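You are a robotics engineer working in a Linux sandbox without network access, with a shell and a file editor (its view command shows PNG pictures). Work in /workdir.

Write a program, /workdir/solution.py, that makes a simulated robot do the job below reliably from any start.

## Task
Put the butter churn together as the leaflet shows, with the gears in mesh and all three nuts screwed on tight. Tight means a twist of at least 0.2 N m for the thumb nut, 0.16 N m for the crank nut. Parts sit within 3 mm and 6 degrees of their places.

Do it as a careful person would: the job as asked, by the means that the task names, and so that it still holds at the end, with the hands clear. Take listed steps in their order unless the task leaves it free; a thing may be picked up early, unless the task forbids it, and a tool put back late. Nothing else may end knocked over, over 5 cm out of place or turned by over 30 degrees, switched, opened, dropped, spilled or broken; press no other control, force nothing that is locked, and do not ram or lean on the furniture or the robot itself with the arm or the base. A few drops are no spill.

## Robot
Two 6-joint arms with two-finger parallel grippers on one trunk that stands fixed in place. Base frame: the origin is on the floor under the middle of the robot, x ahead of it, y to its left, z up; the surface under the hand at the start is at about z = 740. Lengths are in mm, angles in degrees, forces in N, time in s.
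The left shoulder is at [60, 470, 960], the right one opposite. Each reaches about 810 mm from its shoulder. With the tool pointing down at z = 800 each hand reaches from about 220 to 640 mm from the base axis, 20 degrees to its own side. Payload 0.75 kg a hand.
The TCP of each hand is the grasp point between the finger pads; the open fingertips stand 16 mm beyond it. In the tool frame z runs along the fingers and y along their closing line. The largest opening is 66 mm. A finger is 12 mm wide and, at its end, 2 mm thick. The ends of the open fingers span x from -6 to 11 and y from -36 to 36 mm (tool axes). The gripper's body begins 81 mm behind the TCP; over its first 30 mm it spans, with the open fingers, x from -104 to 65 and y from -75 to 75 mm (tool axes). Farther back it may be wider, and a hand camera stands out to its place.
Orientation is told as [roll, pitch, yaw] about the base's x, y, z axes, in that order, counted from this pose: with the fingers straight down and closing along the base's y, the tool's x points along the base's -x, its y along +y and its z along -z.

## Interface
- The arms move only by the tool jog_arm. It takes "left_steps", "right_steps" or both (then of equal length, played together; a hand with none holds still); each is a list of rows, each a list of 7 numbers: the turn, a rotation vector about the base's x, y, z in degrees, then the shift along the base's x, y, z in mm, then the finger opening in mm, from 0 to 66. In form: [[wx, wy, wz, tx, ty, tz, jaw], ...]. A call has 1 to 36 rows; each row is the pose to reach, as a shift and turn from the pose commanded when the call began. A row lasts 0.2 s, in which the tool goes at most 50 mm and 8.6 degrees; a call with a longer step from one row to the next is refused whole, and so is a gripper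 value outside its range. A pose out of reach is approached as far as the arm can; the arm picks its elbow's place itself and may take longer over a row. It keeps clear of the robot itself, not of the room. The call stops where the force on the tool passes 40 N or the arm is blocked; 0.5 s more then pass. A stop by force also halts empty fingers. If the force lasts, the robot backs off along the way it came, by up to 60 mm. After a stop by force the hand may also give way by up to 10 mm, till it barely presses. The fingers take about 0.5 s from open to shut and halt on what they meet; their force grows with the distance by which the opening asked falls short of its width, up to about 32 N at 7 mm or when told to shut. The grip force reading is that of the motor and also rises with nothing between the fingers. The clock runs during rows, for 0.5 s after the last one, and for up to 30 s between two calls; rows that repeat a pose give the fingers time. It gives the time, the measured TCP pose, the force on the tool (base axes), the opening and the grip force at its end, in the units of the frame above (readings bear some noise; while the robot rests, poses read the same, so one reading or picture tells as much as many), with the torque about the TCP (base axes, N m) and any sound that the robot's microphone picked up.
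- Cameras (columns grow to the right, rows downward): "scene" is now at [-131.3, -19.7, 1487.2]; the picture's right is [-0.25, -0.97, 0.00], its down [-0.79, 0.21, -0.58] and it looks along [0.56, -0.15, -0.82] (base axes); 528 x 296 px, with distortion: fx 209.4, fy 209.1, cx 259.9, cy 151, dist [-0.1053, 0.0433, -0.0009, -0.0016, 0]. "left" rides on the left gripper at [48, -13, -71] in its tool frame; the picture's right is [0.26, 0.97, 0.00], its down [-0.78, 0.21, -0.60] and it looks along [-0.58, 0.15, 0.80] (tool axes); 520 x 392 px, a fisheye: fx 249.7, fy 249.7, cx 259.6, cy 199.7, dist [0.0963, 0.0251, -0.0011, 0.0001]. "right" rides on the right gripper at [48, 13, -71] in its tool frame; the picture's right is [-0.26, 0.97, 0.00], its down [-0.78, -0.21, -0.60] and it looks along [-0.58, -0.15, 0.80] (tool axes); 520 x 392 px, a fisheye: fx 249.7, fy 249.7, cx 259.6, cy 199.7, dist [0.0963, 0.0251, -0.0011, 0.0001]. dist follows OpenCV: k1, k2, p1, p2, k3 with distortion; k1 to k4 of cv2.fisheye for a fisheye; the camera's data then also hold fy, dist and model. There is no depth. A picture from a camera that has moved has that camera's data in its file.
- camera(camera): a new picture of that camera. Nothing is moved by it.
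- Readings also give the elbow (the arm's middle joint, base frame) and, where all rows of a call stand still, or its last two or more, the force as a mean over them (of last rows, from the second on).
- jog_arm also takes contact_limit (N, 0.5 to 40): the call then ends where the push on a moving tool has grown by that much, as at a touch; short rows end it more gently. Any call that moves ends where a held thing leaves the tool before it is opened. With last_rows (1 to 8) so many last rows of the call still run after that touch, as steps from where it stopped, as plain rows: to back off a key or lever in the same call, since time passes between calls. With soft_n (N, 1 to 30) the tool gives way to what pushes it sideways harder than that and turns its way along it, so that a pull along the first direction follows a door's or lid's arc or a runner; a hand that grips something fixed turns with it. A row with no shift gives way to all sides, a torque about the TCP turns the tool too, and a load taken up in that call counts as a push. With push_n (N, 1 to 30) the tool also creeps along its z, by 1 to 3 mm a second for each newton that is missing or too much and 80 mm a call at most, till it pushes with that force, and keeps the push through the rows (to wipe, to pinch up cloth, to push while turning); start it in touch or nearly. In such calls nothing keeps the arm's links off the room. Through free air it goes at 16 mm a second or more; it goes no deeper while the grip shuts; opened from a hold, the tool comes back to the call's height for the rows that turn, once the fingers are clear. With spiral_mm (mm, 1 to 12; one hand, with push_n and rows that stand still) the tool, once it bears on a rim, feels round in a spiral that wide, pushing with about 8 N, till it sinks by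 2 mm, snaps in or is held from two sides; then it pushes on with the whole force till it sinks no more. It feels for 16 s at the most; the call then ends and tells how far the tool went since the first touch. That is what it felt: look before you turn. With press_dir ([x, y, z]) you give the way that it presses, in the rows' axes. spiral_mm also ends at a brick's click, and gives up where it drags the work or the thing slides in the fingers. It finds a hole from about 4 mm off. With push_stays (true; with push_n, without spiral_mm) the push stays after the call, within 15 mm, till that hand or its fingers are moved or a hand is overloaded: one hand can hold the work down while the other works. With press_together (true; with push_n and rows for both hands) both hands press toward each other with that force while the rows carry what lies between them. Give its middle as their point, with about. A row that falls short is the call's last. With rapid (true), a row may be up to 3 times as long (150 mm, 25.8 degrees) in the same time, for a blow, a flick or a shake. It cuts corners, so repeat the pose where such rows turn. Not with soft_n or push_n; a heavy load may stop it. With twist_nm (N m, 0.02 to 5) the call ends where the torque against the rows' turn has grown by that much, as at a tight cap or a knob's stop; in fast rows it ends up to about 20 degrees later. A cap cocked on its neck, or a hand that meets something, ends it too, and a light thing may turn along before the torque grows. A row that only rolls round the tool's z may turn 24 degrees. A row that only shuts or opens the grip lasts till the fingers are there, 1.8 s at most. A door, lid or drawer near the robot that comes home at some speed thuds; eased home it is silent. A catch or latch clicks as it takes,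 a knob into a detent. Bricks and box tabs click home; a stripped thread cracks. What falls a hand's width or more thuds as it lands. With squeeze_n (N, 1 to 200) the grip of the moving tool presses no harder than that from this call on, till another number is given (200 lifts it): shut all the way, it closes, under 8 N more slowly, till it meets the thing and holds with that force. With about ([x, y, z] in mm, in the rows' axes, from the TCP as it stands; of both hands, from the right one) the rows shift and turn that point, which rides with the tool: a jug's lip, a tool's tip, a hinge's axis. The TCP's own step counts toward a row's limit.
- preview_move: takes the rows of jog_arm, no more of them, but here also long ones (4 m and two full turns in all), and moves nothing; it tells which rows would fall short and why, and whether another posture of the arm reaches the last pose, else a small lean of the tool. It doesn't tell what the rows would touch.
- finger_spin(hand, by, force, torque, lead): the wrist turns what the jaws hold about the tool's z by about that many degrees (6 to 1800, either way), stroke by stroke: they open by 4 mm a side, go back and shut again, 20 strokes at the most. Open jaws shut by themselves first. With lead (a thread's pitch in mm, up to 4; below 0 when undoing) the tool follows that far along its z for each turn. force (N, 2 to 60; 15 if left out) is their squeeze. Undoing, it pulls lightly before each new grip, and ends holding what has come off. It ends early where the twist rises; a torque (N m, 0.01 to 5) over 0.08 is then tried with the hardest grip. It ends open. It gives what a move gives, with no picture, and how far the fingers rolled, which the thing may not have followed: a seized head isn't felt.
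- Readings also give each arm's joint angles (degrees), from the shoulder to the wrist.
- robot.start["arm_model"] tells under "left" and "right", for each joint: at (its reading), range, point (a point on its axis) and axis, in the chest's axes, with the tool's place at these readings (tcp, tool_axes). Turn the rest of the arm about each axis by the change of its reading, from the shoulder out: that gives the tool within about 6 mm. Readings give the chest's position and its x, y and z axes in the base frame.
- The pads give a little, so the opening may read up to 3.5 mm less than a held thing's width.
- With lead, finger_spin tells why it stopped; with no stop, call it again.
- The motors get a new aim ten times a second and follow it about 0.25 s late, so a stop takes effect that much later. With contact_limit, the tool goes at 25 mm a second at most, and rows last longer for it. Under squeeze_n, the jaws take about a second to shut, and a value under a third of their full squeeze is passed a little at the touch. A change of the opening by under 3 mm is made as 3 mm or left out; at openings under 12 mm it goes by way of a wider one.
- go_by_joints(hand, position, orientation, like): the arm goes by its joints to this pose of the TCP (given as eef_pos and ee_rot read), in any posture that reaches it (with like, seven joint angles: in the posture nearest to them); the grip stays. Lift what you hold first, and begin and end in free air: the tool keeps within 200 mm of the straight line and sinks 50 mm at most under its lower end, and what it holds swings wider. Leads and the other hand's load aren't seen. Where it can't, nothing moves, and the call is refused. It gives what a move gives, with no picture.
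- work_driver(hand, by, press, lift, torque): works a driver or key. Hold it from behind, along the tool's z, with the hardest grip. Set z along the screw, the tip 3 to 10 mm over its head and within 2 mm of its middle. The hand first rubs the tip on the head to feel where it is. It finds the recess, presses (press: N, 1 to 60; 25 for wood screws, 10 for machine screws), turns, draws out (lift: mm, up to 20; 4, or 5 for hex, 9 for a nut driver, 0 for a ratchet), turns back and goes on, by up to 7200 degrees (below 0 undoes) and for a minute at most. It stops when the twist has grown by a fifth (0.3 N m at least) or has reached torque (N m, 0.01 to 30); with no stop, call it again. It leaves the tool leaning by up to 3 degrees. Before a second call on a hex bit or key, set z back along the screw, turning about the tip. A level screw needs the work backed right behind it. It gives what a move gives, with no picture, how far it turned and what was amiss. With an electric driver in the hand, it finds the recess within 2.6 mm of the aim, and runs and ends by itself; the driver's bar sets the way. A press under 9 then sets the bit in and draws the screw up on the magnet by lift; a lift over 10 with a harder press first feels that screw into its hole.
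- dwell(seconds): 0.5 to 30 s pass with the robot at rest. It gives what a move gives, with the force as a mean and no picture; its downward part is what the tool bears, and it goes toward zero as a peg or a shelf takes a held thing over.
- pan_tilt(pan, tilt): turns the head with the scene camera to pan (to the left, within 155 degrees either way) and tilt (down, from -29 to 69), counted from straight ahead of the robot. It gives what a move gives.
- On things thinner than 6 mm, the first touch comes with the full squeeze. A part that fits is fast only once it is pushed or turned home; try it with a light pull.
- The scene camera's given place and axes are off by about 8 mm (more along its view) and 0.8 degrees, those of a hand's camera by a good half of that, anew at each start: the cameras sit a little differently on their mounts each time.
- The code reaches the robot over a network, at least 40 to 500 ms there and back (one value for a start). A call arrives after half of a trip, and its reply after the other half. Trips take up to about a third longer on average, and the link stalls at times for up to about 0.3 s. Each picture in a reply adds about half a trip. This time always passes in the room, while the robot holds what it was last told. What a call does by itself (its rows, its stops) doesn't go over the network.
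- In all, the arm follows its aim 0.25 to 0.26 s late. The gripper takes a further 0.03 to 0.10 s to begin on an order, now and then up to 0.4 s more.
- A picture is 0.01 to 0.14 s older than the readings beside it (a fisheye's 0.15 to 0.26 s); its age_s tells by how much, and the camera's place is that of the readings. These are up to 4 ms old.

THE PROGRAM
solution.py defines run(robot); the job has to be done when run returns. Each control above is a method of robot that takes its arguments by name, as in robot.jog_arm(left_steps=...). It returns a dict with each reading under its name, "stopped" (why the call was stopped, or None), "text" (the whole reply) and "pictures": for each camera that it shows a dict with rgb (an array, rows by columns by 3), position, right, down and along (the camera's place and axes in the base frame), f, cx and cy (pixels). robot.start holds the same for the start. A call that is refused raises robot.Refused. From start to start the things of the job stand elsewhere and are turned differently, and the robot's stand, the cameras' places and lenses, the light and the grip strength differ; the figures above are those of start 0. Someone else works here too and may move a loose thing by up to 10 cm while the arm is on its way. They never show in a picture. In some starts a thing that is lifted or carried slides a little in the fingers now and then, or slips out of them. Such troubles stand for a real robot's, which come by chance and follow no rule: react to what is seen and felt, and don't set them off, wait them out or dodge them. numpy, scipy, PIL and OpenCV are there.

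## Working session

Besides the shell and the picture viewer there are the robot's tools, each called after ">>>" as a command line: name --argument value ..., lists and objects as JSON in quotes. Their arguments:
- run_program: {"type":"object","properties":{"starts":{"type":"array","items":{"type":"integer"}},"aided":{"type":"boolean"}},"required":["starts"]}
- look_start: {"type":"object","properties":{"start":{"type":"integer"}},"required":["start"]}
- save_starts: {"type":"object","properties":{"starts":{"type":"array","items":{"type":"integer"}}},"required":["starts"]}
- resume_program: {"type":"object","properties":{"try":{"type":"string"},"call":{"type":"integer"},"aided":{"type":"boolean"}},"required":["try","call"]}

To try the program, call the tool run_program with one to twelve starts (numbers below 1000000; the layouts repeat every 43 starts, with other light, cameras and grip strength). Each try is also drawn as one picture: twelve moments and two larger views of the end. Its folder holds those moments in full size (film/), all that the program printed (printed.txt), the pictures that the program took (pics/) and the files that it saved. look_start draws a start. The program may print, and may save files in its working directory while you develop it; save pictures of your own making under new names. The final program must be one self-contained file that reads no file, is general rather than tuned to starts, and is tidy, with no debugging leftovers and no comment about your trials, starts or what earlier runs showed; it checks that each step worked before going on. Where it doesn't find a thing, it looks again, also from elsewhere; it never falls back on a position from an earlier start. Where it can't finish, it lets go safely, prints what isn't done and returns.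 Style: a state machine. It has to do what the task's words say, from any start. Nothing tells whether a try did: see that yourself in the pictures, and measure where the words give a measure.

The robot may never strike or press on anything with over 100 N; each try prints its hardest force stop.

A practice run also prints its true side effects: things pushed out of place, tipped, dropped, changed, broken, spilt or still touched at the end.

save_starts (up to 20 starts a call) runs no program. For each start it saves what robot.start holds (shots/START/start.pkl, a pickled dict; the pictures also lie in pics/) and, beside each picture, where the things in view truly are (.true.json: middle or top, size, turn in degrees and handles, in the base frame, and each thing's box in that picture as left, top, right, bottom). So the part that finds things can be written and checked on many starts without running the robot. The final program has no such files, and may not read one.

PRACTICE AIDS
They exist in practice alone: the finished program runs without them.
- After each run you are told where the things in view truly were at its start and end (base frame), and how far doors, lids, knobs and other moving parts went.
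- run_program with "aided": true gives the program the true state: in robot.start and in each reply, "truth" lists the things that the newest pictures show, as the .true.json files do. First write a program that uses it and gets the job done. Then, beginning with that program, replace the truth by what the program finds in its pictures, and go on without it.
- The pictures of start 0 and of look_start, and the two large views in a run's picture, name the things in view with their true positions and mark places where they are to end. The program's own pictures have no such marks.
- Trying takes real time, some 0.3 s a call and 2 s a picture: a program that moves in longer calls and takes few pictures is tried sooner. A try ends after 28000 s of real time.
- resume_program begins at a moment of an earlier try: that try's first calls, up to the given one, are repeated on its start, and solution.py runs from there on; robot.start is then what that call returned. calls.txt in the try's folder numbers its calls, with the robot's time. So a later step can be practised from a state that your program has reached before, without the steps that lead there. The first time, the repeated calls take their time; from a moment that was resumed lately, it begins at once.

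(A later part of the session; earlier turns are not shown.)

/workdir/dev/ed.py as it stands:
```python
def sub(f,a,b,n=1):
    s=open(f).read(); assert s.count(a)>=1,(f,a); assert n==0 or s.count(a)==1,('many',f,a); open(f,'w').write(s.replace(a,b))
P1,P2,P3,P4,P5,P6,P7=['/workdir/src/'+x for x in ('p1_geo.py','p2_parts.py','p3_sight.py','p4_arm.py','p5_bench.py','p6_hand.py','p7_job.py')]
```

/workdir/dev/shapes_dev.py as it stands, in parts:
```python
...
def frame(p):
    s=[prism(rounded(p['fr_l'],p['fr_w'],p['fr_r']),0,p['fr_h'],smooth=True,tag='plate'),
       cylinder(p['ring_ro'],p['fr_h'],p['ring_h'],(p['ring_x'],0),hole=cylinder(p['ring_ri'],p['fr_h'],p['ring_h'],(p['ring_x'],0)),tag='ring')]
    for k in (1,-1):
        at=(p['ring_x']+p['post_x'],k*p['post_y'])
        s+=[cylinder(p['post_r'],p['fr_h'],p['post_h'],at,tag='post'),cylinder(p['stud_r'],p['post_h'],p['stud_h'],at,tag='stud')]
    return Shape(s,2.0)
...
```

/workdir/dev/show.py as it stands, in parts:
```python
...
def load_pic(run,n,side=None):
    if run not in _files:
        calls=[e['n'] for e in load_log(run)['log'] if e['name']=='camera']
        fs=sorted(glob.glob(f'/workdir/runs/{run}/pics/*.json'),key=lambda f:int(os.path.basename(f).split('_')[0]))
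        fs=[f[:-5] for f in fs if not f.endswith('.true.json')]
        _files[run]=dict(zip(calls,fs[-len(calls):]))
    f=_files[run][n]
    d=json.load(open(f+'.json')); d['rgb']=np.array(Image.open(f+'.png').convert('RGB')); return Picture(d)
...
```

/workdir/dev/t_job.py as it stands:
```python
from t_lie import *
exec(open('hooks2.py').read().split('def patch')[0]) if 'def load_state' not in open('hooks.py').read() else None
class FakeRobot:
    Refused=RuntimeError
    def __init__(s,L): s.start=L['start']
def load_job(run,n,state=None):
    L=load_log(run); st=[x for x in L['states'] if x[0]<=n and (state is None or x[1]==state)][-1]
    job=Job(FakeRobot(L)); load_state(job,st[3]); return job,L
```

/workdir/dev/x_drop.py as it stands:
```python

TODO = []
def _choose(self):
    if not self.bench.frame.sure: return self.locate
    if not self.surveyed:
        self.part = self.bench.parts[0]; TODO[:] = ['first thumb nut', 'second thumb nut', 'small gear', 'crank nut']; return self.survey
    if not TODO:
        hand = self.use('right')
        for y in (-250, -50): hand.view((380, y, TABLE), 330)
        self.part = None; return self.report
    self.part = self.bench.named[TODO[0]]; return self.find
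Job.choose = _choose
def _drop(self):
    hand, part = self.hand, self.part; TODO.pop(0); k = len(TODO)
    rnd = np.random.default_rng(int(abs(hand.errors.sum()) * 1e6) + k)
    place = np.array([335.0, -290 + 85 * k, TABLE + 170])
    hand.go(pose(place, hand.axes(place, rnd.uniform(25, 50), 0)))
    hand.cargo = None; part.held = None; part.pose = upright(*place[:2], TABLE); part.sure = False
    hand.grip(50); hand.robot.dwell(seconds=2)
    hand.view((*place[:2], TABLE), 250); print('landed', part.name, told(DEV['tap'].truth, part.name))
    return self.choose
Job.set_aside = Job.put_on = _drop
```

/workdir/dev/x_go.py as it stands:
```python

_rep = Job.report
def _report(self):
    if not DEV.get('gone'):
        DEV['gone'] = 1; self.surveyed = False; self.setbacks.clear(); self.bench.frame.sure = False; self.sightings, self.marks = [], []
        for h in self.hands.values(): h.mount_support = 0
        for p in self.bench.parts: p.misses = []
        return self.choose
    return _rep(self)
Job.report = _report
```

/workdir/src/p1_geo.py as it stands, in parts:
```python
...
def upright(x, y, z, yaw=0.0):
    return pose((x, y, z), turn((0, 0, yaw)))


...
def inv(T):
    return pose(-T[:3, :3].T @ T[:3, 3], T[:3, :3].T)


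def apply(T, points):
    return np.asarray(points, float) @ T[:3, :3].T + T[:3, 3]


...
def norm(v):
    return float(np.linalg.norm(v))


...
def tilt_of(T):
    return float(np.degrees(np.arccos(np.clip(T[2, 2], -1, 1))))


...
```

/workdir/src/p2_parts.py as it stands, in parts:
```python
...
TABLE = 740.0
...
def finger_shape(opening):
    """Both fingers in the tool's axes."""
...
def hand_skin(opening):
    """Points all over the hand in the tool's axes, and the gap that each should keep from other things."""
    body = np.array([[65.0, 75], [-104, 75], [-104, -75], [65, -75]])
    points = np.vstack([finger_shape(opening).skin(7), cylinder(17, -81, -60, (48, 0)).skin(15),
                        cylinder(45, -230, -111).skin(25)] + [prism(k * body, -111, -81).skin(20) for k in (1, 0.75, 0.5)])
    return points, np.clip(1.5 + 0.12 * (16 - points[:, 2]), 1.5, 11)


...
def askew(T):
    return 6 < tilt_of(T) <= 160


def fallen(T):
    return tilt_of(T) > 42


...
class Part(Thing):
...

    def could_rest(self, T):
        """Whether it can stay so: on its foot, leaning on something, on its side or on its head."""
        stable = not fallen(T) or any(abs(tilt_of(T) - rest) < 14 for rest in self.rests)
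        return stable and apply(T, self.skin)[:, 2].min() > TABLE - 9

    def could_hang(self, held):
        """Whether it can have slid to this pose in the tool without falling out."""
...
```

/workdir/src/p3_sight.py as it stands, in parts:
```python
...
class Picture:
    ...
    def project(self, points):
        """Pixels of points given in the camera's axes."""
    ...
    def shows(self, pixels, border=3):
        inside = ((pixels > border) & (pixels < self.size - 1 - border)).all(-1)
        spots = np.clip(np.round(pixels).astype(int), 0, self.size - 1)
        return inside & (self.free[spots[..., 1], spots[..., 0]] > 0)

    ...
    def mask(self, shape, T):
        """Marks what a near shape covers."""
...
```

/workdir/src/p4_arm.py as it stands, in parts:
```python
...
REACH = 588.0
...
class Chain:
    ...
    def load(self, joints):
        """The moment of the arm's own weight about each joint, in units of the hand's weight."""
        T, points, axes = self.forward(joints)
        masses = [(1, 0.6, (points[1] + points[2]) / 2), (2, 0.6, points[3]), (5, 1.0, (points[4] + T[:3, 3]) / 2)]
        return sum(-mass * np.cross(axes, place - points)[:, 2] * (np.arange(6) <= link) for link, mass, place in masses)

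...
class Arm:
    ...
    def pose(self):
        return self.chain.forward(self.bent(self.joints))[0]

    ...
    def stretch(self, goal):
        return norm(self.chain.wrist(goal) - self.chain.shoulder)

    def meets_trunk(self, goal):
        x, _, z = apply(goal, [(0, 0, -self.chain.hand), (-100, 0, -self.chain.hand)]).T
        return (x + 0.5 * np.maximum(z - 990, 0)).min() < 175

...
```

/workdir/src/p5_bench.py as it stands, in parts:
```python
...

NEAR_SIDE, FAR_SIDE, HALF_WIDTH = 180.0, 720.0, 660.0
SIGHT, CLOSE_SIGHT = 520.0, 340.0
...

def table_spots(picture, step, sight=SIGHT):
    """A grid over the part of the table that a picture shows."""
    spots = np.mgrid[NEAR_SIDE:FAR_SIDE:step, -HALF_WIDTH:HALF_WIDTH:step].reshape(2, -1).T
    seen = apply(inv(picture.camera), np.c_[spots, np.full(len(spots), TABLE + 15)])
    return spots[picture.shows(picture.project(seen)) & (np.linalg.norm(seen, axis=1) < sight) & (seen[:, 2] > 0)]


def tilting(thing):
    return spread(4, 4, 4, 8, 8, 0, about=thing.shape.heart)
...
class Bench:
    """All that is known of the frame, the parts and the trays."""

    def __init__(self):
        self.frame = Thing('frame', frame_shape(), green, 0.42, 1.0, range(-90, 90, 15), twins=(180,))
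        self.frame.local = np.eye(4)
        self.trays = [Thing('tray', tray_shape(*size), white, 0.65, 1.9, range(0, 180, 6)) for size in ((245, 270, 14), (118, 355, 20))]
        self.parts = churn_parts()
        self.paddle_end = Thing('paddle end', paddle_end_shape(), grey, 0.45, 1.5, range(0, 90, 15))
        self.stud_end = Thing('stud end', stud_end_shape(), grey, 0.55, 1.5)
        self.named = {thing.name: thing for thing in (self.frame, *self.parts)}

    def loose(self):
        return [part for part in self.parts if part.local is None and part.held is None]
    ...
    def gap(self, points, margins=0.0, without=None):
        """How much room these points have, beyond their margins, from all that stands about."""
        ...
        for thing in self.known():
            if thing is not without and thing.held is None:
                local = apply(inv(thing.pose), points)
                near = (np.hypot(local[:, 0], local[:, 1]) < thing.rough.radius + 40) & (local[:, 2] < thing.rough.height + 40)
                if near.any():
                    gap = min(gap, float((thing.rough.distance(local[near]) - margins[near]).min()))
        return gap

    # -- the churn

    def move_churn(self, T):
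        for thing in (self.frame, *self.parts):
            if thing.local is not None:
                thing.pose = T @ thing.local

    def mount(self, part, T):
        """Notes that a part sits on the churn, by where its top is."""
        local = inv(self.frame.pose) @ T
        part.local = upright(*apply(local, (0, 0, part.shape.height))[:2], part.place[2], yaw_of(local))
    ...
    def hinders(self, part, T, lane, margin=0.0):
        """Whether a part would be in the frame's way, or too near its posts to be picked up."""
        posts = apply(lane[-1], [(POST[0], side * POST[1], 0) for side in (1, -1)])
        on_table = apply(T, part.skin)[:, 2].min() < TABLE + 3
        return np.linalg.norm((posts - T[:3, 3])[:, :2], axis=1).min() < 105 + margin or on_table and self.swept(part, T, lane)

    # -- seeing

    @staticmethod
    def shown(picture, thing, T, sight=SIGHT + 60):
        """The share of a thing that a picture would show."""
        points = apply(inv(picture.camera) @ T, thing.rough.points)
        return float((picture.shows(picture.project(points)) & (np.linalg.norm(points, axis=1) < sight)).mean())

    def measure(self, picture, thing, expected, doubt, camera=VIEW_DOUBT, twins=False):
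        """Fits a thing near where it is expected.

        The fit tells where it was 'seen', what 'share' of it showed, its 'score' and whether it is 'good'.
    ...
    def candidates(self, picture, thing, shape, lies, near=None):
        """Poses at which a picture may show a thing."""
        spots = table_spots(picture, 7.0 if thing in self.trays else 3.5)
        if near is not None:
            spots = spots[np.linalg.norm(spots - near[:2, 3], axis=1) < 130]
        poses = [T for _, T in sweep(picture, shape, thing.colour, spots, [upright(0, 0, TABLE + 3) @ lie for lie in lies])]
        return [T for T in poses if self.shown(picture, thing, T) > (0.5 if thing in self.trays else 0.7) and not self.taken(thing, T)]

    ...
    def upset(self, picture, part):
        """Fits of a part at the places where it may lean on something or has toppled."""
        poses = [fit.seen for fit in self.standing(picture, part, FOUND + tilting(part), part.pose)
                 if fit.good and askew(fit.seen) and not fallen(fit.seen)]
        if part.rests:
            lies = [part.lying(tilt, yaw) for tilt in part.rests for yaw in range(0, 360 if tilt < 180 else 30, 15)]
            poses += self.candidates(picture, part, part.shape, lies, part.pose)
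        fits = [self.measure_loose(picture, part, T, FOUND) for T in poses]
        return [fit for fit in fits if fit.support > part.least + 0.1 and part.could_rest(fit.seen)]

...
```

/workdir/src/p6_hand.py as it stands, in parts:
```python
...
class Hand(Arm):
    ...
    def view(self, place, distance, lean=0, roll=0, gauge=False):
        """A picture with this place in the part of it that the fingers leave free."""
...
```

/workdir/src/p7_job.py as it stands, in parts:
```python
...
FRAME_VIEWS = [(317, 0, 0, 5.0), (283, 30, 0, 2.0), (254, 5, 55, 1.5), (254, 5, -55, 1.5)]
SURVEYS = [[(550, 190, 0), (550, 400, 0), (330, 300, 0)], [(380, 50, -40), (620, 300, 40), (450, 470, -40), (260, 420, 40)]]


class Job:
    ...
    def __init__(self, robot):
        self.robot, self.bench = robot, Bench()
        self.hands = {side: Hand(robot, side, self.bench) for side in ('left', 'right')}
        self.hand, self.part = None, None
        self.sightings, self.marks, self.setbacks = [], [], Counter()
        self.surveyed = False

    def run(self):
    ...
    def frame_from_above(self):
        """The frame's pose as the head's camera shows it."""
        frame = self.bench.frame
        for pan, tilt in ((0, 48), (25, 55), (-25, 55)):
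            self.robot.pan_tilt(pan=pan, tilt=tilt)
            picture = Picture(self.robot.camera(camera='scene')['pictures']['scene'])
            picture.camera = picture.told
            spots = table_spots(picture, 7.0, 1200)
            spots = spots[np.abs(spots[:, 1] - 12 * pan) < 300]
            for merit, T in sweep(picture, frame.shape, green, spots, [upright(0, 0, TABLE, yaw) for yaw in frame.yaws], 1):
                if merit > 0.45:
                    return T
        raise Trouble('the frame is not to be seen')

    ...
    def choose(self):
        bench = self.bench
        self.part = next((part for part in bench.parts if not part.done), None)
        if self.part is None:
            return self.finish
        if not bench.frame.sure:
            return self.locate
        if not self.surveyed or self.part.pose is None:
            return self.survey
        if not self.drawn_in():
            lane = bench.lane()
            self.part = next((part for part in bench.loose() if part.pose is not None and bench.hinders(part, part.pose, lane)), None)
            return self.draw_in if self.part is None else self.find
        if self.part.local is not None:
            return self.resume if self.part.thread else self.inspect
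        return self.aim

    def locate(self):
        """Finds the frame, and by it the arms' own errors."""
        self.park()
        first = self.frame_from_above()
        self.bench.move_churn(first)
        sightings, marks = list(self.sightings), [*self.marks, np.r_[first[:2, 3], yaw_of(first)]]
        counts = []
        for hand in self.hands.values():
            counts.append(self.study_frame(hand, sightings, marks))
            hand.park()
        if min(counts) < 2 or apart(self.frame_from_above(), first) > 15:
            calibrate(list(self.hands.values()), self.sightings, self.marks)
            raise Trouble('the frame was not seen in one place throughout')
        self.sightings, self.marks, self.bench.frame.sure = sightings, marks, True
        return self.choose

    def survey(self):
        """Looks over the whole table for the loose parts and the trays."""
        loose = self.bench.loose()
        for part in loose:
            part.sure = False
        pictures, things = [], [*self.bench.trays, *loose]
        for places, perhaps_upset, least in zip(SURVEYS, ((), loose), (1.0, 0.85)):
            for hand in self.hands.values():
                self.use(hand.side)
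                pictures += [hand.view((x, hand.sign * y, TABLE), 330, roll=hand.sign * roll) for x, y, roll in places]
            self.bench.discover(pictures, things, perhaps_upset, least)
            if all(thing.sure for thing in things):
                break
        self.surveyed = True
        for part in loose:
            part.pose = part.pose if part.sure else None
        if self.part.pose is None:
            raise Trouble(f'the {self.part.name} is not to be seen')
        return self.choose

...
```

View /workdir/pics/m.png

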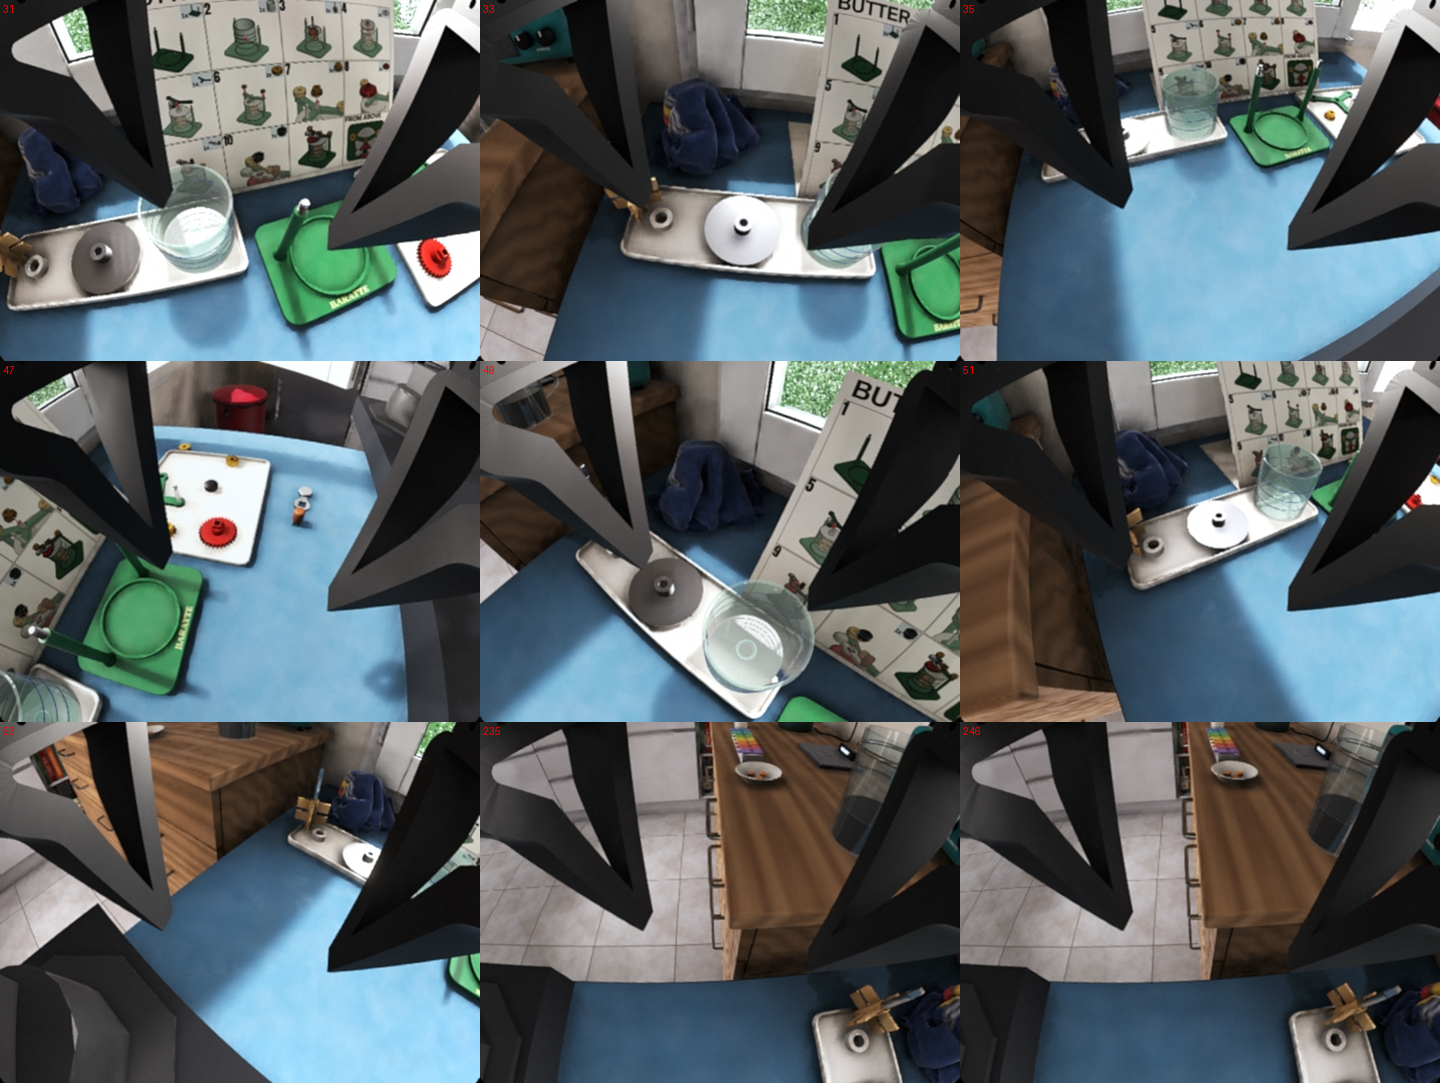

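```bash
cd /workdir; cat src/p3_sight.py
```

```text
# ---------------------------------------------------------------- pictures

class Picture:
    """One camera picture with its lens."""

    def __init__(self, data):
        self.rgb = np.ascontiguousarray(data['rgb'])
        self.image = cv2.GaussianBlur(self.rgb.astype(np.float32), (0, 0), 0.6)
        self.focal = np.array([data['f'], data.get('fy', data['f'])], float)
        self.centre = np.array([data['cx'], data['cy']], float)
        self.dist = np.asarray(data['dist'], float)
        self.fisheye = data['model'] == 'fisheye'
        axes = np.array([data['right'], data['down'], data['along']], float).T
        self.told = pose(data['position'], Rotation.from_matrix(axes).as_matrix())
        self.size = np.array(self.rgb.shape[1::-1])
        self.free = np.ones(self.rgb.shape[:2], np.uint8)
        self.maps = {}

    def project(self, points):
        """Pixels of points given in the camera's axes."""
        x, y, z = np.moveaxis(np.asarray(points, float), -1, 0)
        k = self.dist
        if self.fisheye:
            r = np.hypot(x, y) + 1e-12
            t = np.minimum(np.arctan2(r, z), 1.6)
            t2 = t * t
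            scale = t * (1 + t2 * (k[0] + t2 * (k[1] + t2 * (k[2] + t2 * k[3])))) / r
            flat = np.stack([x * scale, y * scale], -1)
        else:
            x, y = x / np.maximum(z, 1e-3), y / np.maximum(z, 1e-3)
            r2 = x * x + y * y
            scale = 1 + r2 * (k[0] + r2 * (k[1] + r2 * k[4]))
            flat = np.stack([x * scale + 2 * k[2] * x * y + k[3] * (r2 + 2 * x * x),
                             y * scale + k[2] * (r2 + 2 * y * y) + 2 * k[3] * x * y], -1)
        return flat * self.focal + self.centre

    def rays(self, pixels):
        flat = ((np.asarray(pixels, float) - self.centre) / self.focal).reshape(-1, 1, 2)
        undo = cv2.fisheye.undistortPoints if self.fisheye else cv2.undistortPoints
        flat = undo(flat, np.eye(3), self.dist).reshape(-1, 2)
        return unit(np.c_[flat, np.ones(len(flat))])

    def shows(self, pixels, border=3):
        inside = ((pixels > border) & (pixels < self.size - 1 - border)).all(-1)
        spots = np.clip(np.round(pixels).astype(int), 0, self.size - 1)
        return inside & (self.free[spots[..., 1], spots[..., 0]] > 0)

    def sample(self, pixels, image=None):
        grid = pixels.astype(np.float32).reshape(len(pixels), -1, 2)
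        values = cv2.remap(self.image if image is None else image, grid[..., 0], grid[..., 1],
                           cv2.INTER_LINEAR, borderMode=cv2.BORDER_REPLICATE)
        return values.reshape(pixels.shape[:-1] + values.shape[2:])

    def normals(self, points, directions):
        pixels = self.project(points)
        along = self.project(points + 0.05 * directions) - pixels
        along /= np.linalg.norm(along, axis=-1, keepdims=True) + 1e-12
        return pixels, np.stack([-along[..., 1], along[..., 0]], -1)

    def edge_table(self, pixels, normals, reach, lines):
        """For each half pixel across each point: the offset and strength of the likeliest edge near there."""
        offsets = np.arange(-reach - 1.0, reach + 1.01, 0.5, dtype=np.float32)
        along = np.c_[normals[:, 1], -normals[:, 0]]
        line = pixels[:, None] + offsets[None, :, None] * normals[:, None]
        before, middle, after = (self.sample(line + k * along[:, None]) for k in (-0.8, 0, 0.8))
        profile = (before + middle + after) / 3
        slope = np.linalg.norm(profile[:, 2:] - profile[:, :-2], axis=-1)
        if lines.any():
            grey = profile[lines].mean(-1)
            slope[lines] = 3 * (cv2.GaussianBlur(grey, (15, 1), 4) - cv2.GaussianBlur(grey, (5, 1), 1))[:, 1:-1]
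        askew = np.linalg.norm(after - before, axis=-1)[:, 2:-2] / 1.6
        left, top, right = slope[:, :-2], slope[:, 1:-1], slope[:, 2:]
        offsets = offsets[2:-2]
        strength = ((top >= left) & (top > right) & (top > 2.5)) * top ** 3 / (top ** 2 + 2 * askew ** 2 + 1e-6)
        exact = offsets + 0.25 * np.clip((left - right) / np.minimum(left - 2 * top + right, -1e-6), -1, 1)
        nearness = 1 / (1 + (offsets[:, None] - offsets) ** 2)
        best = ((strength / (strength + 8))[:, None, :] * nearness).argmax(2)
        return np.take_along_axis(exact, best, 1), np.take_along_axis(strength, best, 1)

    def grain(self, blur):
        """Map of the edges' directions, as the cosine and sine of twice their normal's angle."""
        if blur not in self.maps:
            smooth = cv2.GaussianBlur(self.image, (0, 0), 0.7)
            gx, gy = cv2.Sobel(smooth, -1, 1, 0) / 8, cv2.Sobel(smooth, -1, 0, 1) / 8
            xx, xy, yy = (gx * gx).sum(2), (gx * gy).sum(2), (gy * gy).sum(2)
            field = np.dstack([xx - yy, 2 * xy]) * (self.free / (xx + yy + 16))[..., None]
            self.maps[blur] = cv2.GaussianBlur(field, (0, 0), blur)
        return self.maps[blur]

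    def tint(self, colour, blur):
        """Map from 0 to 1 of how well each pixel has the colour."""
        if (colour, blur) not in self.maps:
            match = np.clip(colour(*np.moveaxis(self.image, -1, 0)), 0, 1)
            self.maps[colour, blur] = cv2.GaussianBlur(match, (0, 0), blur)
        return self.maps[colour, blur]

    def mask(self, shape, T):
        """Marks what a near shape covers."""
        covered = np.zeros_like(self.free)
        for solid in shape.solids:
            corners = np.vstack([solid.low, solid.high])
            points = np.vstack([a + np.linspace(0, 1, 7)[:, None] * (corners - a)[:, None] for a in corners])
            pixels = np.clip(self.project(apply(T, points.reshape(-1, 3))), -2000, 2000)
            cv2.fillConvexPoly(covered, cv2.convexHull(np.round(pixels).astype(np.int32)), 1)
        self.free = 1 - cv2.dilate(covered, np.ones((5, 5), np.uint8))
        self.maps = {}


# ---------------------------------------------------------------- fitting shapes to pictures
# Poses are in the camera's axes here; a doubt is the covariance of a step in the shape's own axes.

PROBE = 0.01
PROBES = [nudge(step) for step in PROBE * np.eye(6)]


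def outline(picture, shape, T, screens=(), whole=False):
    """The shape's edge points that should show, with their directions and tags."""
    eye = inv(T)[:3, 3]
    points, directions, tags = shape.edges(eye)
    keep = np.ones(len(points), bool) if whole else picture.shows(picture.project(apply(T, points)))
    keep[keep] = ~shape.hides(points[keep], eye)
    for other, U in screens:
        keep[keep] = ~other.hides(apply(inv(U) @ T, points[keep]), inv(U)[:3, 3])
    return points[keep], directions[keep], tags[keep]


def contour_sides(shape, T, points, directions):
    """For each edge point: 1 or -1 where the shape fills only that side of it, else 0."""
    eye = inv(T)[:3, 3]
    across = unit(np.cross(points - eye, directions))
    filled = [shape.hides(eye + 4 * (points + side * across - eye), eye, 0) for side in (0.7, -0.7)]
    return filled[0].astype(int) - filled[1]


def sketch(picture, shape, T, screens, count):
    """A sample of the shape's edge points, with their directions and the sides on which its colour lies."""
    points, directions, tags = outline(picture, shape, T, screens, whole=True)
    chosen = np.random.default_rng(0).permutation(len(points))[:count]
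    points, directions = points[chosen], directions[chosen]
    return points, directions, contour_sides(shape, T, points, directions) * shape.painted(tags[chosen])


def likeness(picture, pixels, normals, sides, colour, blur):
    """For each point: how well the picture shows an edge there, with the colour on its filled side."""
    field = picture.sample(pixels, picture.grain(blur))
    nx, ny = normals[..., 0], normals[..., 1]
    match = (field[..., 0] * (nx * nx - ny * ny) + field[..., 1] * 2 * nx * ny) * np.sqrt(blur)
    if colour:
        tint, gap = picture.tint(colour, blur), (1 + blur) * normals
        ahead, behind = picture.sample(pixels + gap, tint), picture.sample(pixels - gap, tint)
        match = match + 1.5 * sides * (ahead - behind) + 0.15 * (sides == 0) * (ahead + behind)
    return match * picture.shows(pixels)


def hunt(picture, shape, colour, T, doubt, screens=(), tries=150):
    """The pose within the doubt at which the shape's edges and colour match best."""
    random = np.random.default_rng(0)
    values, axes = np.linalg.eigh(doubt)
    scale = axes * np.sqrt(values)
    middle, width, merit = np.zeros(6), np.eye(6), 0.0
    for round_ in range(12):
        if round_ % 4 == 0:
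            points, directions, sides = sketch(picture, shape, T @ nudge(scale @ middle), screens, 160)
            if len(points) < 8:
                return T, 0.0
        draws = middle + random.standard_normal((tries, 6)) @ width.T
        draws[0] = middle
        steps = draws @ scale.T
        turns = T[:3, :3] @ Rotation.from_rotvec(steps[:, 3:], degrees=True).as_matrix()
        placed = points @ turns.transpose(0, 2, 1) + apply(T, steps[:, :3])[:, None]
        pixels, normals = picture.normals(placed, directions @ turns.transpose(0, 2, 1))
        scatter = np.sqrt(np.mean(((pixels - pixels[0]) * normals).sum(-1) ** 2))
        blur = min((1, 2, 4, 8), key=lambda b: abs(np.log(b * 3 / (scatter + 0.1))))
        merits = likeness(picture, pixels, normals, sides, colour, blur).mean(1) - 0.003 * (draws ** 2).sum(1)
        elite = draws[np.argsort(-merits)[:max(10, tries // 12)]]
        width = np.linalg.cholesky(0.45 * width @ width.T + 0.55 * np.cov(elite.T))
        middle, merit = elite.mean(0), float(merits.max())
    return T @ nudge(scale @ middle), merit


def sweep(picture, shape, colour, spots, lies, count=5):
    """The likeliest poses of a shape in the base frame, among these poses moved onto these spots."""
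    view, spots = inv(picture.camera), np.c_[spots, np.zeros(len(spots))]
    best, cells = np.full((len(spots), 2), -1.0), np.unique(spots // 120, axis=0, return_inverse=True)[1].ravel()
    for cell, (index, lie) in itertools.product(np.unique(cells), enumerate(lies)):
        members = np.flatnonzero(cells == cell)
        if colour and shape.radius < 100:
            hearts = picture.project(apply(view, apply(lie, shape.heart) + spots[members]))
            members = members[picture.sample(hearts[None], picture.tint(colour, 4))[0] > 0.1]
        if not len(members):
            continue
        middle = spots[members].mean(0)
        T = view @ shifted(lie, middle)
        points, directions, sides = sketch(picture, shape, T, (), 90)
        placed = apply(T, points)
        normals = picture.normals(placed, directions @ T[:3, :3].T)[1]
        pixels = picture.project(placed + ((spots[members] - middle) @ view[:3, :3].T)[:, None])
        merits = likeness(picture, pixels, normals, sides, colour, 2).mean(1)
        better = merits > best[members, 0]
        best[members[better]] = np.c_[merits, np.full(len(merits), index)][better]
    found = []
    while len(found) < count and len(best) and best[:, 0].max() > 0.25:
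        k = best[:, 0].argmax()
        found.append((best[k, 0], shifted(lies[int(best[k, 1])], spots[k])))
        best[np.linalg.norm(spots - spots[k], axis=1) < 10 + shape.radius / 3, 0] = -1
    return found


class Fit:
    """A shape drawn onto a picture's edges, from a start that is near the truth."""

    def __init__(self, picture, shape, start, expected, doubt, screens=(), contour=False):
        self.expected, self.belief = expected, np.linalg.inv(doubt)
        self.pose, self.support, self.count, self.merit, self.weights = start, 0.0, 0, 0.0, np.zeros((6, 6))
        self.random = np.random.default_rng(0)
        for limit, stages in ((300, ((12, 3.0), (8, 1.5))), (900, ((4, 0), (4, 0)))):
            self.points, self.directions, self.tags = outline(picture, shape, self.pose, screens)
            if contour and len(self.points):
                self.keep(contour_sides(shape, self.pose, self.points, self.directions) != 0)
            if len(self.points) < 12:
                return
            self.keep(self.random.permutation(len(self.points))[:limit])
            for reach, scatter in stages:
                self.draw(picture, reach, scatter)
        self.count = len(self.points)
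        self.matched = (self.strength > 5) & (np.abs(self.offsets) < 0.9)
        self.support = float(self.matched.mean())

    def keep(self, chosen):
        self.points, self.directions, self.tags = self.points[chosen], self.directions[chosen], self.tags[chosen]

    def draw(self, picture, reach, scatter):
        """Lets many poses, scattered by so many pixels, sink onto the edges, and takes the best."""
        T, count = self.pose, len(self.points)
        self.pixels, normals = picture.normals(apply(T, self.points), self.directions @ T[:3, :3].T)
        moved = picture.project(np.array([apply(T @ step, self.points) for step in PROBES]))
        slopes = ((moved - self.pixels) * normals).sum(-1) / PROBE
        squares = (slopes[:, None] * slopes).reshape(36, count).T
        places, strengths = picture.edge_table(self.pixels, normals, reach, self.tags == 'line')
        astray, share = step_of(inv(T) @ self.expected), min(1, 80 / count)
        soft = np.linalg.cholesky(np.linalg.inv(6 * slopes @ slopes.T / count + self.belief * scatter ** 2 + 1e-9 * np.eye(6)))
        steps = np.zeros((1, 6))
        for width in (scatter, scatter / 2) if scatter else (0,):
            if width:
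                steps = np.vstack([steps, np.resize(steps, (60, 6)) + width * self.random.standard_normal((60, 6)) @ soft.T])
            for kernel in np.geomspace(max(width * 0.7, 1), 0.8, 9):
                shifts = steps @ slopes
                cells = np.arange(count), np.clip(np.round(2 * (shifts + reach)).astype(int), 0, places.shape[1] - 1)
                offsets, strength = places[cells] - shifts, strengths[cells]
                clear = share * strength / (strength + 8)
                merits = (clear * np.exp(-offsets ** 2)).sum(1) - 0.15 * ((astray - steps) @ self.belief * (astray - steps)).sum(1)
                weight = 4 * clear / (1 + (offsets / kernel) ** 2) ** 2
                weights = (weight @ squares).reshape(-1, 6, 6)
                pull = (weight * offsets) @ slopes.T + (astray - steps) @ self.belief
                steps = steps + 1.5 * np.linalg.solve(weights + self.belief, pull[..., None])[..., 0]
            order = np.argsort(-merits)
            steps = steps[order[:5]]
        self.pose, self.merit, self.weights = T @ nudge(steps[0]), float(merits[order[0]]), weights[order[0]]
        self.offsets, self.strength = offsets[order[0]], strength[order[0]]
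```

```bash
cd /workdir/dev; cat > t_cov.py <<'EOF'
from t_job import *
job,L=load_job('044_start23',28); b=job.bench
P={}
for side,n in (('left',31),('right',39)):
    p=load_pic('044_start23',n); p.mask(finger_shape(66),inv(job.hands[side].mount)); P[side]=p
def cam(hand,place,distance,roll):
    offset = np.array([48, 0, -71]) + distance * np.array([-0.31, 0, 0.95])
    for lean in range(0, 46):
        axes = hand.axes(place, lean, roll); T = pose(place - axes @ offset, axes)
        if hand.stretch(T) < REACH - 8: break
    return T@hand.mount,T
X,Y=np.mgrid[200:680:20,-560:561:20]; S=np.c_[X.ravel(),Y.ravel()]
pad=b.named['paddle'].rough.points; pad=pad[np.random.default_rng(0).permutation(len(pad))[:30]]
nut=b.named['crank nut'].rough.points; nut=nut[np.random.default_rng(0).permutation(len(nut))[:12]]
def cover(side,view,fy,pts,sight=470):
    h=job.hands[side]; x,y,roll=view
    C,T=cam(h,np.array([x,fy+h.sign*y,TABLE]),330,h.sign*roll)
    W=np.c_[S+(0,fy),np.full(len(S),TABLE+3)][:,None]+pts
    c=apply(inv(C),W.reshape(-1,3)); p=P[side]
    ok=(p.shows(p.project(c),8)&(np.linalg.norm(c,axis=1)<sight)&(c[:,2]>0)).reshape(len(S),-1)
    return ok.mean(1)>0.85
def show(rounds,fy,shift=None):
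    out=np.full(len(S),'.')
    for k,views in reversed(list(enumerate(rounds))):
        c=0
        for side in P:
            for v in views:
                sv=v if shift is None else (v[0],v[1]-job.hands[side].sign*fy,v[2])
                c=c+np.where(S[:,1]>0,cover(side,sv,fy,pad),cover(side,sv,fy,nut))
        out[c>0]='#o+'[k]
    for r in out.reshape(X.shape)[::-1,::-1]: print(''.join(r))
if __name__=='__main__':
    print('old fy=90'); show(SURVEYS,90,True)
    print('old fy=-60'); show(SURVEYS,-60,True)
EOF
python3 t_cov.py
```

```text
old fy=90
.......############o###########################oo########
.......o##########oo#############ooo#####################
.......o##########oo############ooooo####################
#......o#######################ooooooo###################
###....o######################oo.oooo####################
######.o#####################ooo.oooo####################
###########################o##oo..oo#####################
#########################################################
#########################################################
#########################################################
#############oo##########################################
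#########oooooo##########################################
##########ooooo############o#############################
ooo########ooo############oo############oo###############
ooo##########o###########ooo##########ooooo##############
ooo####################oooooo#######oooooooo#############
ooo###################oooooooo####o#oooooooo#############
..oo#################oooooooooo#oooooooooooo#############
...o#################oooooooooooooooo####################
.....ooo#############o....ooooo..########################
......oooooooo#########...ooooo..########################
.......oooooooooo##########o####.######################oo
........ooooooooo..#################################ooooo
.......ooooooooo......###########################oooooooo
old fy=-60
###########oo#############oo###########oo###########.....
###########oo############ooo#######################.....o
##########oo###########o..ooo#######################...##
o#####################oo..oooo###########################
o####################oo....ooo###########################
o###################ooo....oo############################
####################ooo....oo############################
#####################oo.....#############################
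######################o.#################################
#########################################################
######o##################################################
##ooooo##################################################
###oooo##################################################
####oo.###########ooooo##########o#######################
#####o.##########oooooooo#####ooooo######################
################oooooooooooo#ooooooo#####################
###############oooooooooooooooooooooo####################
##############ooooooooo..oooooooooooo####################
#############ooooooooo......o############################
o############o....oooo......#############################
oooooo##########..oooo.....###########################...
ooooooooo##########oooo...######################ooooo....
oooooooooo..#########oo...o#################oooooooooooo.
oooooooo......#######oo...oo#############oooooooooooooooo
```

```bash
cd /workdir/dev; cat > t_cov2.py <<'EOF'
from t_cov import *
cands=[(x,y,r) for x in range(260,621,40) for y in range(40,461,60) for r in (-40,-20,0,20,40)]
FY=(-62,15,90); C={}
for v in cands:
    h=job.hands['left']; T=cam(h,np.array([v[0],v[1]+15,TABLE]),330,v[2])[1]
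    if apply(T,hand_skin(66)[0])[:,1].max()>15+560 or any(h.meets_trunk(cam(h,np.array([v[0],v[1]+fy,TABLE]),330,v[2])[1]) for fy in FY): continue
    C[v]=np.array([[sum(np.where(S[:,1]>0,cover(s,v,fy,pts),cover(s,v,fy,nut)).astype(int) for s in P) for pts in (pad,nut)] for fy in FY])
pickle.dump(C,open('cov.pkl','wb')); print(len(C))
x,y=S.T
prime=((x>=520)&(x<=660)&(y>=100)&(y<=460))|((x>=400)&(x<=660)&(y>=-420)&(y<=-100))|((x>=240)&(x<=440)&(y>=-400)&(y<=-180))
near=(x>=420)&(x<=660)&(np.abs(y)<=520)|(x>=220)&(np.abs(y)<=460)&(x<=660)
def value(vs,w):
    c=sum(C[v] for v in vs); return ((np.minimum(c,1)+0.25*(c>1))*w).sum()/6
def opt(n,w,fixed=()):
    best=None; rng=np.random.default_rng(0); K=list(C)
    for t in range(6):
        vs=[K[i] for i in rng.integers(len(K),size=n)]
        for it in range(3):
            for i in range(n): vs[i]=max(K,key=lambda v:value([*fixed,*vs[:i],v,*vs[i+1:]],w))
        s=value([*fixed,*vs],w)
        if best is None or s>best[0]: best=(s,sorted(vs))
    return best
for n in (3,4):
    s,A=opt(n,prime*5+near*1.0); c=sum(C[v] for v in A); print(n,A,'prime',(c[...,prime]>0).mean(),(c[...,prime]>1).mean(),'near',(c[...,near]>0).mean())
    s,B=opt(4,prime*3+near*3.0+0.5,A); c=sum(C[v] for v in A+B); print('  ',B,'prime',(c[...,prime]>0).mean(),(c[...,prime]>1).mean(),'near',(c[...,near]>0).mean(),(c[...,near]>1).mean())
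EOF
time python3 t_cov2.py
```

```text
380
3 [(420, 160, 40), (460, 220, -20), (460, 400, -40)] prime 0.9938271604938271 0.8751714677640604 near 0.9324129997123958
   [(260, 280, 20), (300, 160, 40), (500, 100, -20), (540, 400, 40)] prime 1.0 0.9986282578875172 near 0.999712395743457 0.9823123382226057
4 [(300, 160, 40), (460, 160, 40), (500, 220, -20), (500, 400, -40)] prime 1.0 0.9629629629629629 near 0.9836065573770492
   [(260, 220, 40), (420, 400, 40), (460, 100, 0), (500, 400, 20)] prime 1.0 1.0 near 1.0 0.9955421340235836
real	0m29.888s
user	0m26.957s
sys	0m3.103s
```

```bash
cd /workdir/dev; cat > t_cov3.py <<'EOF'
from t_cov import *
C0=pickle.load(open('cov.pkl','rb')); FY=(-62,15,90); C={}; TR={}
for v in C0:
    C[v]=C0[v]*0.5+0.5*np.array([[sum(np.where(S[:,1]>0,cover(s,v,fy,pts,400),cover(s,v,fy,nut,400)).astype(int) for s in P) for pts in (pad,nut)] for fy in FY])
    t=[]
    for fy in FY:
        for s,tray,T in (('right',b.trays[0],upright(518,fy-250,TABLE)),('left',b.trays[1],upright(589,fy+280,TABLE))):
            h=job.hands[s]; P[s].camera=cam(h,np.array([v[0],fy+h.sign*v[1],TABLE]),330,h.sign*v[2])[0]; t.append(b.shown(P[s],tray,T))
    TR[v]=np.array(t)
x,y=S.T
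prime=((x>=520)&(x<=660)&(y>=100)&(y<=460))|((x>=400)&(x<=660)&(y>=-420)&(y<=-100))|((x>=240)&(x<=440)&(y>=-400)&(y<=-180))
near=(x>=420)&(x<=660)&(np.abs(y)<=520)|(x>=220)&(np.abs(y)<=460)&(x<=660)
def value(vs,w):
    M=np.array([C[v] for v in vs]); best=np.minimum(M.max(0),1); two=(M>0).sum(0)>1
    t=np.sort([TR[v] for v in vs],0)
    return ((best+0.25*two)*w).sum()/6+60*np.minimum(t[-1],0.9).sum()+30*np.minimum(t[-2],0.8).sum()
def opt(n,w,fixed=()):
    best=None; rng=np.random.default_rng(0); K=list(C)
    for t in range(5):
        vs=[K[i] for i in rng.integers(len(K),size=n)]
        for it in range(3):
            for i in range(n): vs[i]=max(K,key=lambda v:value([*fixed,*vs[:i],v,*vs[i+1:]],w))
        s=value([*fixed,*vs],w)
        if best is None or s>best[0]: best=(s,sorted(vs))
    return best
def rep(vs):
    M=np.array([C[v] for v in vs]); c=(M>0).sum(0); print(vs,'prime',(c[...,prime]>0).mean().round(3),(M.max(0)[...,prime]>=1).mean().round(3),(c[...,prime]>1).mean().round(3),'near',(c[...,near]>0).mean().round(3),(M.max(0)[...,near]>=1).mean().round(3),np.max([TR[v] for v in vs],0).round(2))
s,A=opt(4,prime*5+near*1.0); rep(A); s,B=opt(4,prime*3+near*3.0+0.5,A); rep(A+B)
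EOF
time python3 t_cov3.py
```

```text
[(300, 160, 20), (380, 340, -40), (500, 280, -40), (540, 160, -20)] prime 1.0 0.998 0.93 near 0.974 0.93 [0.9  0.97 0.88 0.97 0.88 1.  ]
[(300, 160, 20), (380, 340, -40), (500, 280, -40), (540, 160, -20), (300, 220, 40), (300, 460, 0), (460, 40, 0), (580, 460, 40)] prime 1.0 0.999 0.996 near 1.0 0.998 [0.9  0.97 0.88 0.97 0.88 1.  ]
real	0m28.112s
user	0m25.245s
sys	0m3.048s
```

```bash
cd /workdir/dev; cat > e.py <<'EOF'
from ed import *
sub(P2, '''    def could_rest(self, T):
        """Whether it can stay so: on its foot, leaning on something, on its side or on its head."""
        stable = not fallen(T) or any(abs(tilt_of(T) - rest) < 14 for rest in self.rests)
        return stable and apply(T, self.skin)[:, 2].min() > TABLE - 9

''', '')
sub(P5, '''    # -- the churn

''', '''    def could_rest(self, part, T):
        """Whether a part can stay so: on its foot, on its side, on its head, or leaning on something."""
        points = apply(T, part.skin)
        if fallen(T):
            stable = any(abs(tilt_of(T) - rest) < 14 for rest in part.rests)
        else:
            stable = not askew(T) or self.gap(points, without=part) < 10
        return stable and points[:, 2].min() > TABLE - 9

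    # -- the churn

''')
sub(P5, "part.could_rest(fit.seen)", "self.could_rest(part, fit.seen)")
sub(P5, "NEAR_SIDE, FAR_SIDE, HALF_WIDTH = 180.0, 720.0, 660.0", "NEAR_SIDE, FAR_SIDE, HALF_WIDTH = 180.0, 720.0, 560.0")
sub(P5, '''def table_spots(picture, step, sight=SIGHT):
    """A grid over the part of the table that a picture shows."""
    spots = np.mgrid[NEAR_SIDE:FAR_SIDE:step, -HALF_WIDTH:HALF_WIDTH:step].reshape(2, -1).T
    seen = apply(inv(picture.camera), np.c_[spots, np.full(len(spots), TABLE + 15)])
    return spots[picture.shows(picture.project(seen)) & (np.linalg.norm(seen, axis=1) < sight) & (seen[:, 2] > 0)]


''', '')
sub(P5, '''        self.named = {thing.name: thing for thing in (self.frame, *self.parts)}
''', '''        self.named = {thing.name: thing for thing in (self.frame, *self.parts)}
        self.middle = 0.0
''')
sub(P5, '''    @staticmethod
    def shown(''', '''    def table_spots(self, picture, step, sight=SIGHT):
        """A grid over the part of the table that a picture shows."""
        spots = np.mgrid[NEAR_SIDE:FAR_SIDE:step, -HALF_WIDTH:HALF_WIDTH:step].reshape(2, -1).T + (0, self.middle)
        seen = apply(inv(picture.camera), np.c_[spots, np.full(len(spots), TABLE + 15)])
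        return spots[picture.shows(picture.project(seen)) & (np.linalg.norm(seen, axis=1) < sight) & (seen[:, 2] > 0)]

    @staticmethod
    def shown(''')
sub(P5, "spots = table_spots(picture, 7.0 if", "spots = self.table_spots(picture, 7.0 if")
sub(P5, '''    """All that is known of the frame, the parts and the trays."""''', '''    """All that is known of the frame, the parts and the trays. The table's middle is where the frame stood at first."""''')
sub(P7, "spots = table_spots(picture, 7.0, 1200)", "spots = self.bench.table_spots(picture, 7.0, 1200)")
sub(P7, '''SURVEYS = [[(550, 190, 0), (550, 400, 0), (330, 300, 0)], [(380, 50, -40), (620, 300, 40), (450, 470, -40), (260, 420, 40)]]
''', '''SURVEYS = [[(300, 160, 20), (540, 160, -20), (500, 280, -40), (380, 340, -40)],
           [(460, 40, 0), (300, 220, 40), (560, 430, 40), (300, 460, 0)]]
''')
sub(P7, '''        self.sightings, self.marks, self.setbacks = [], [], Counter()
        self.surveyed = False
''', '''        self.sightings, self.marks = [], []
        self.surveys, self.setbacks = 0, Counter()
''')
sub(P7, "if not self.surveyed or", "if not self.surveys or")
sub(P7, '''        self.sightings, self.marks, self.bench.frame.sure = sightings, marks, True
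''', '''        self.sightings, self.marks = sightings, marks
        self.bench.frame.sure, self.bench.middle = True, marks[0][1]
''')
sub(P7, '''        """Looks over the whole table for the loose parts and the trays."""
        loose = self.bench.loose()
''', '''        """Looks over the whole table for the loose parts and the trays, with the hands turned differently each time."""
        loose, twist = self.bench.loose(), (0, 25, -25)[self.surveys % 3]
''')
sub(P7, '''                pictures += [hand.view((x, hand.sign * y, TABLE), 330, roll=hand.sign * roll) for x, y, roll in places]
''', '''                pictures += [hand.view((x, self.bench.middle + hand.sign * y, TABLE), 330, roll=hand.sign * roll + twist)
                             for x, y, roll in places]
''')
sub(P7, "        self.surveyed = True\n", "        self.surveys += 1\n")
EOF
python3 e.py; grep -n "surveyed\|could_rest\|table_spots" *.py | grep -v "^e" | cut -c1-140; grep -n "def save_state" -A22 hooks*.py | cut -c1-220
```

```text
d5.py:13:            t=time.time(); spots=table_spots(p,7.0 if x in B.trays else 3.5)
x10.py:18:        spots = table_spots(picture, 7.0 if thing in self.trays else 3.5)
x12.py:9:        spots = table_spots(picture, 7.0 if thing in self.trays else 3.5)
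x9.py:89:        for _, T in sweep(picture, shape, thing.colour, table_spots(picture, 7.0 if thing in self.trays else 3.5), lies):
x_drop.py:5:    if not self.surveyed:
x_go.py:5:        DEV['gone'] = 1; self.surveyed = False; self.setbacks.clear(); self.bench.frame.sure = False; self.sightings, self.marks =
```

```bash
cd /workdir/dev; sed -n 38,200p hooks.py | cut -c1-260; grep -n "surveyed" -r *.py | cut -c1-100; cat t_lie.py | head -30
```

```text
e.py:53:        self.surveyed = False
e.py:57:sub(P7, "if not self.surveyed or", "if not self.surveys or")
e.py:71:sub(P7, "        self.surveyed = True\n", "        self.surveys += 1\n")
x_drop.py:5:    if not self.surveyed:
x_go.py:5:        DEV['gone'] = 1; self.surveyed = False; self.setbacks.clear(); self.bench.frame.su
from show import *
import time
exec(open('hooks.py').read())
def load_bench(L,n):
    st=[x for x in L["states"] if x[0]<=n][-1]; d=pickle.loads(st[3]); b=Bench()
    for t,v in zip([b.frame,*b.trays,*b.parts],d['things']): t.__dict__.update(v)
    return b
def pic_of(run,L,n):
    s={s['n']:s for s in L['shots']}[n]; p=load_pic(run,n); p.mask(finger_shape(round(s['opening'],1)),inv(s['mount'])); p.camera,p.tool=s['camera'],s['tool']; return p,s
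if __name__=='__main__':
    run=sys.argv[1]; L=load_log(run); print([(x[0],x[1]) for x in L['states']][:12])
    S=[x[0] for x in L['states']]; k=[i for i,x in enumerate(L['states']) if x[1]=='survey'][0]
    b=load_bench(L,S[k]); ns=[s['n'] for s in L['shots'] if S[k]<s['n']<=S[k+1]][:6]
    P=[pic_of(run,L,n)[0] for n in ns]; t=time.time()
    old=Bench.finds
    def f(self,p,th,fallen):
        r=list(old(self,p,th,fallen))
        if fallen or any(askew(x[2]) for x in r): print(ns[P.index(p)],th.name,fallen,[(round(x[0],2),brief(x[2])) for x in r])
        return r
    Bench.finds=f
    b.discover(P,[*b.trays,*b.parts]); print(time.time()-t)
    for x in b.parts: print(x.name, x.sure and brief(x.pose), x.sure and x.pose[:3,2])
    print([(t['centre'],t['tilt'],t['yaw']) for s in L['shots'] for t in true_items(s['truth'],'first thumb nut') if t['tilt']>5][:1])
```

```bash
cd /workdir/dev; sed -i 's/self.surveyed = False/self.surveys = 0/' x_go.py; sed -i 's/if not self.surveyed:/if not self.surveys:/' x_drop.py; head -30 hooks2.py | cut -c1-330
```

```text
import sys
DEV = dict(tap=None, shots=[], states=[], quiet=0, job=None)
def N(): return DEV['tap'].n
def plain(f): return {k: v for k, v in f.__dict__.items() if k not in ('picture', 'points', 'directions', 'random', 'tags', 'belief', 'matched')}
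def thing_state(t): return {a: b for a, b in t.__dict__.items() if a in ('pose', 'sure', 'misses', 'local', 'held', 'grasped', 'score', 'turned', 'done', 'place') or a in getattr(t, 'SAVED', ())}
def things_of(job): return [job.bench.frame, *job.bench.trays, *job.bench.parts]
def dump_state(job):
    nm = lambda x: None if x is None else x.name
    hands = {s: {**{k: v for k, v in h.__dict__.items() if k not in ('robot', 'bench', 'reply', 'cargo', 'chain')}, 'cargo': nm(h.cargo), 'chain': h.chain.__dict__} for s, h in job.hands.items()}
    rest = {k: v for k, v in job.__dict__.items() if k not in ('start', 'robot', 'bench', 'hands', 'hand', 'part', 'sightings', 'setbacks')}
    return pickle.dumps(dict(hands=hands, things=[thing_state(t) for t in things_of(job)], hand=job.hand and job.hand.side, part=nm(job.part), rest=rest,
        setbacks={nm(k): v for k, v in job.setbacks.items()}, sightings=[(a.side, j, dict(pose=f.pose, weights=f.weights), m) for a, j, f, m in job.sightings]))
def load_state(job, blob):
    d = pickle.loads(blob); named = lambda n: None if n is None else job.bench.named[n]
    for s, v in d['hands'].items():
        h = job.hands[s]; h.chain.__dict__.update(v.pop('chain')); h.cargo = named(v.pop('cargo')); h.__dict__.update(v)
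    for t, v in zip(things_of(job), d['things']): t.__dict__.update(v)
    job.hand = d['hand'] and job.hands[d['hand']]; job.part = named(d['part']); job.__dict__.update(d['rest'])
    job.setbacks = Counter({named(k): v for k, v in d['setbacks'].items()}); job.sightings = []
    for side, j, f, m in d['sightings']:
        g = Fit.__new__(Fit); g.__dict__.update(f); job.sightings.append((job.hands[side], j, g, m))
def patch(cls, name):
    def deco(f):
        old = getattr(cls, name)
        new = functools.wraps(old)(lambda self, *a, **k: f(old, self, *a, **k)); setattr(cls, name, new)
    return deco
@patch(Arm, 'snap')
def _(old, self, *a, **k):
    p = old(self, *a, **k); p.n = N()
    p.shot = dict(n=N(), side=self.side, joints=self.joints, camera=p.camera, tool=p.tool, mount=self.mount, opening=self.opening, fits=[], truth=DEV['tap'].truth); DEV['shots'].append(p.shot)
```

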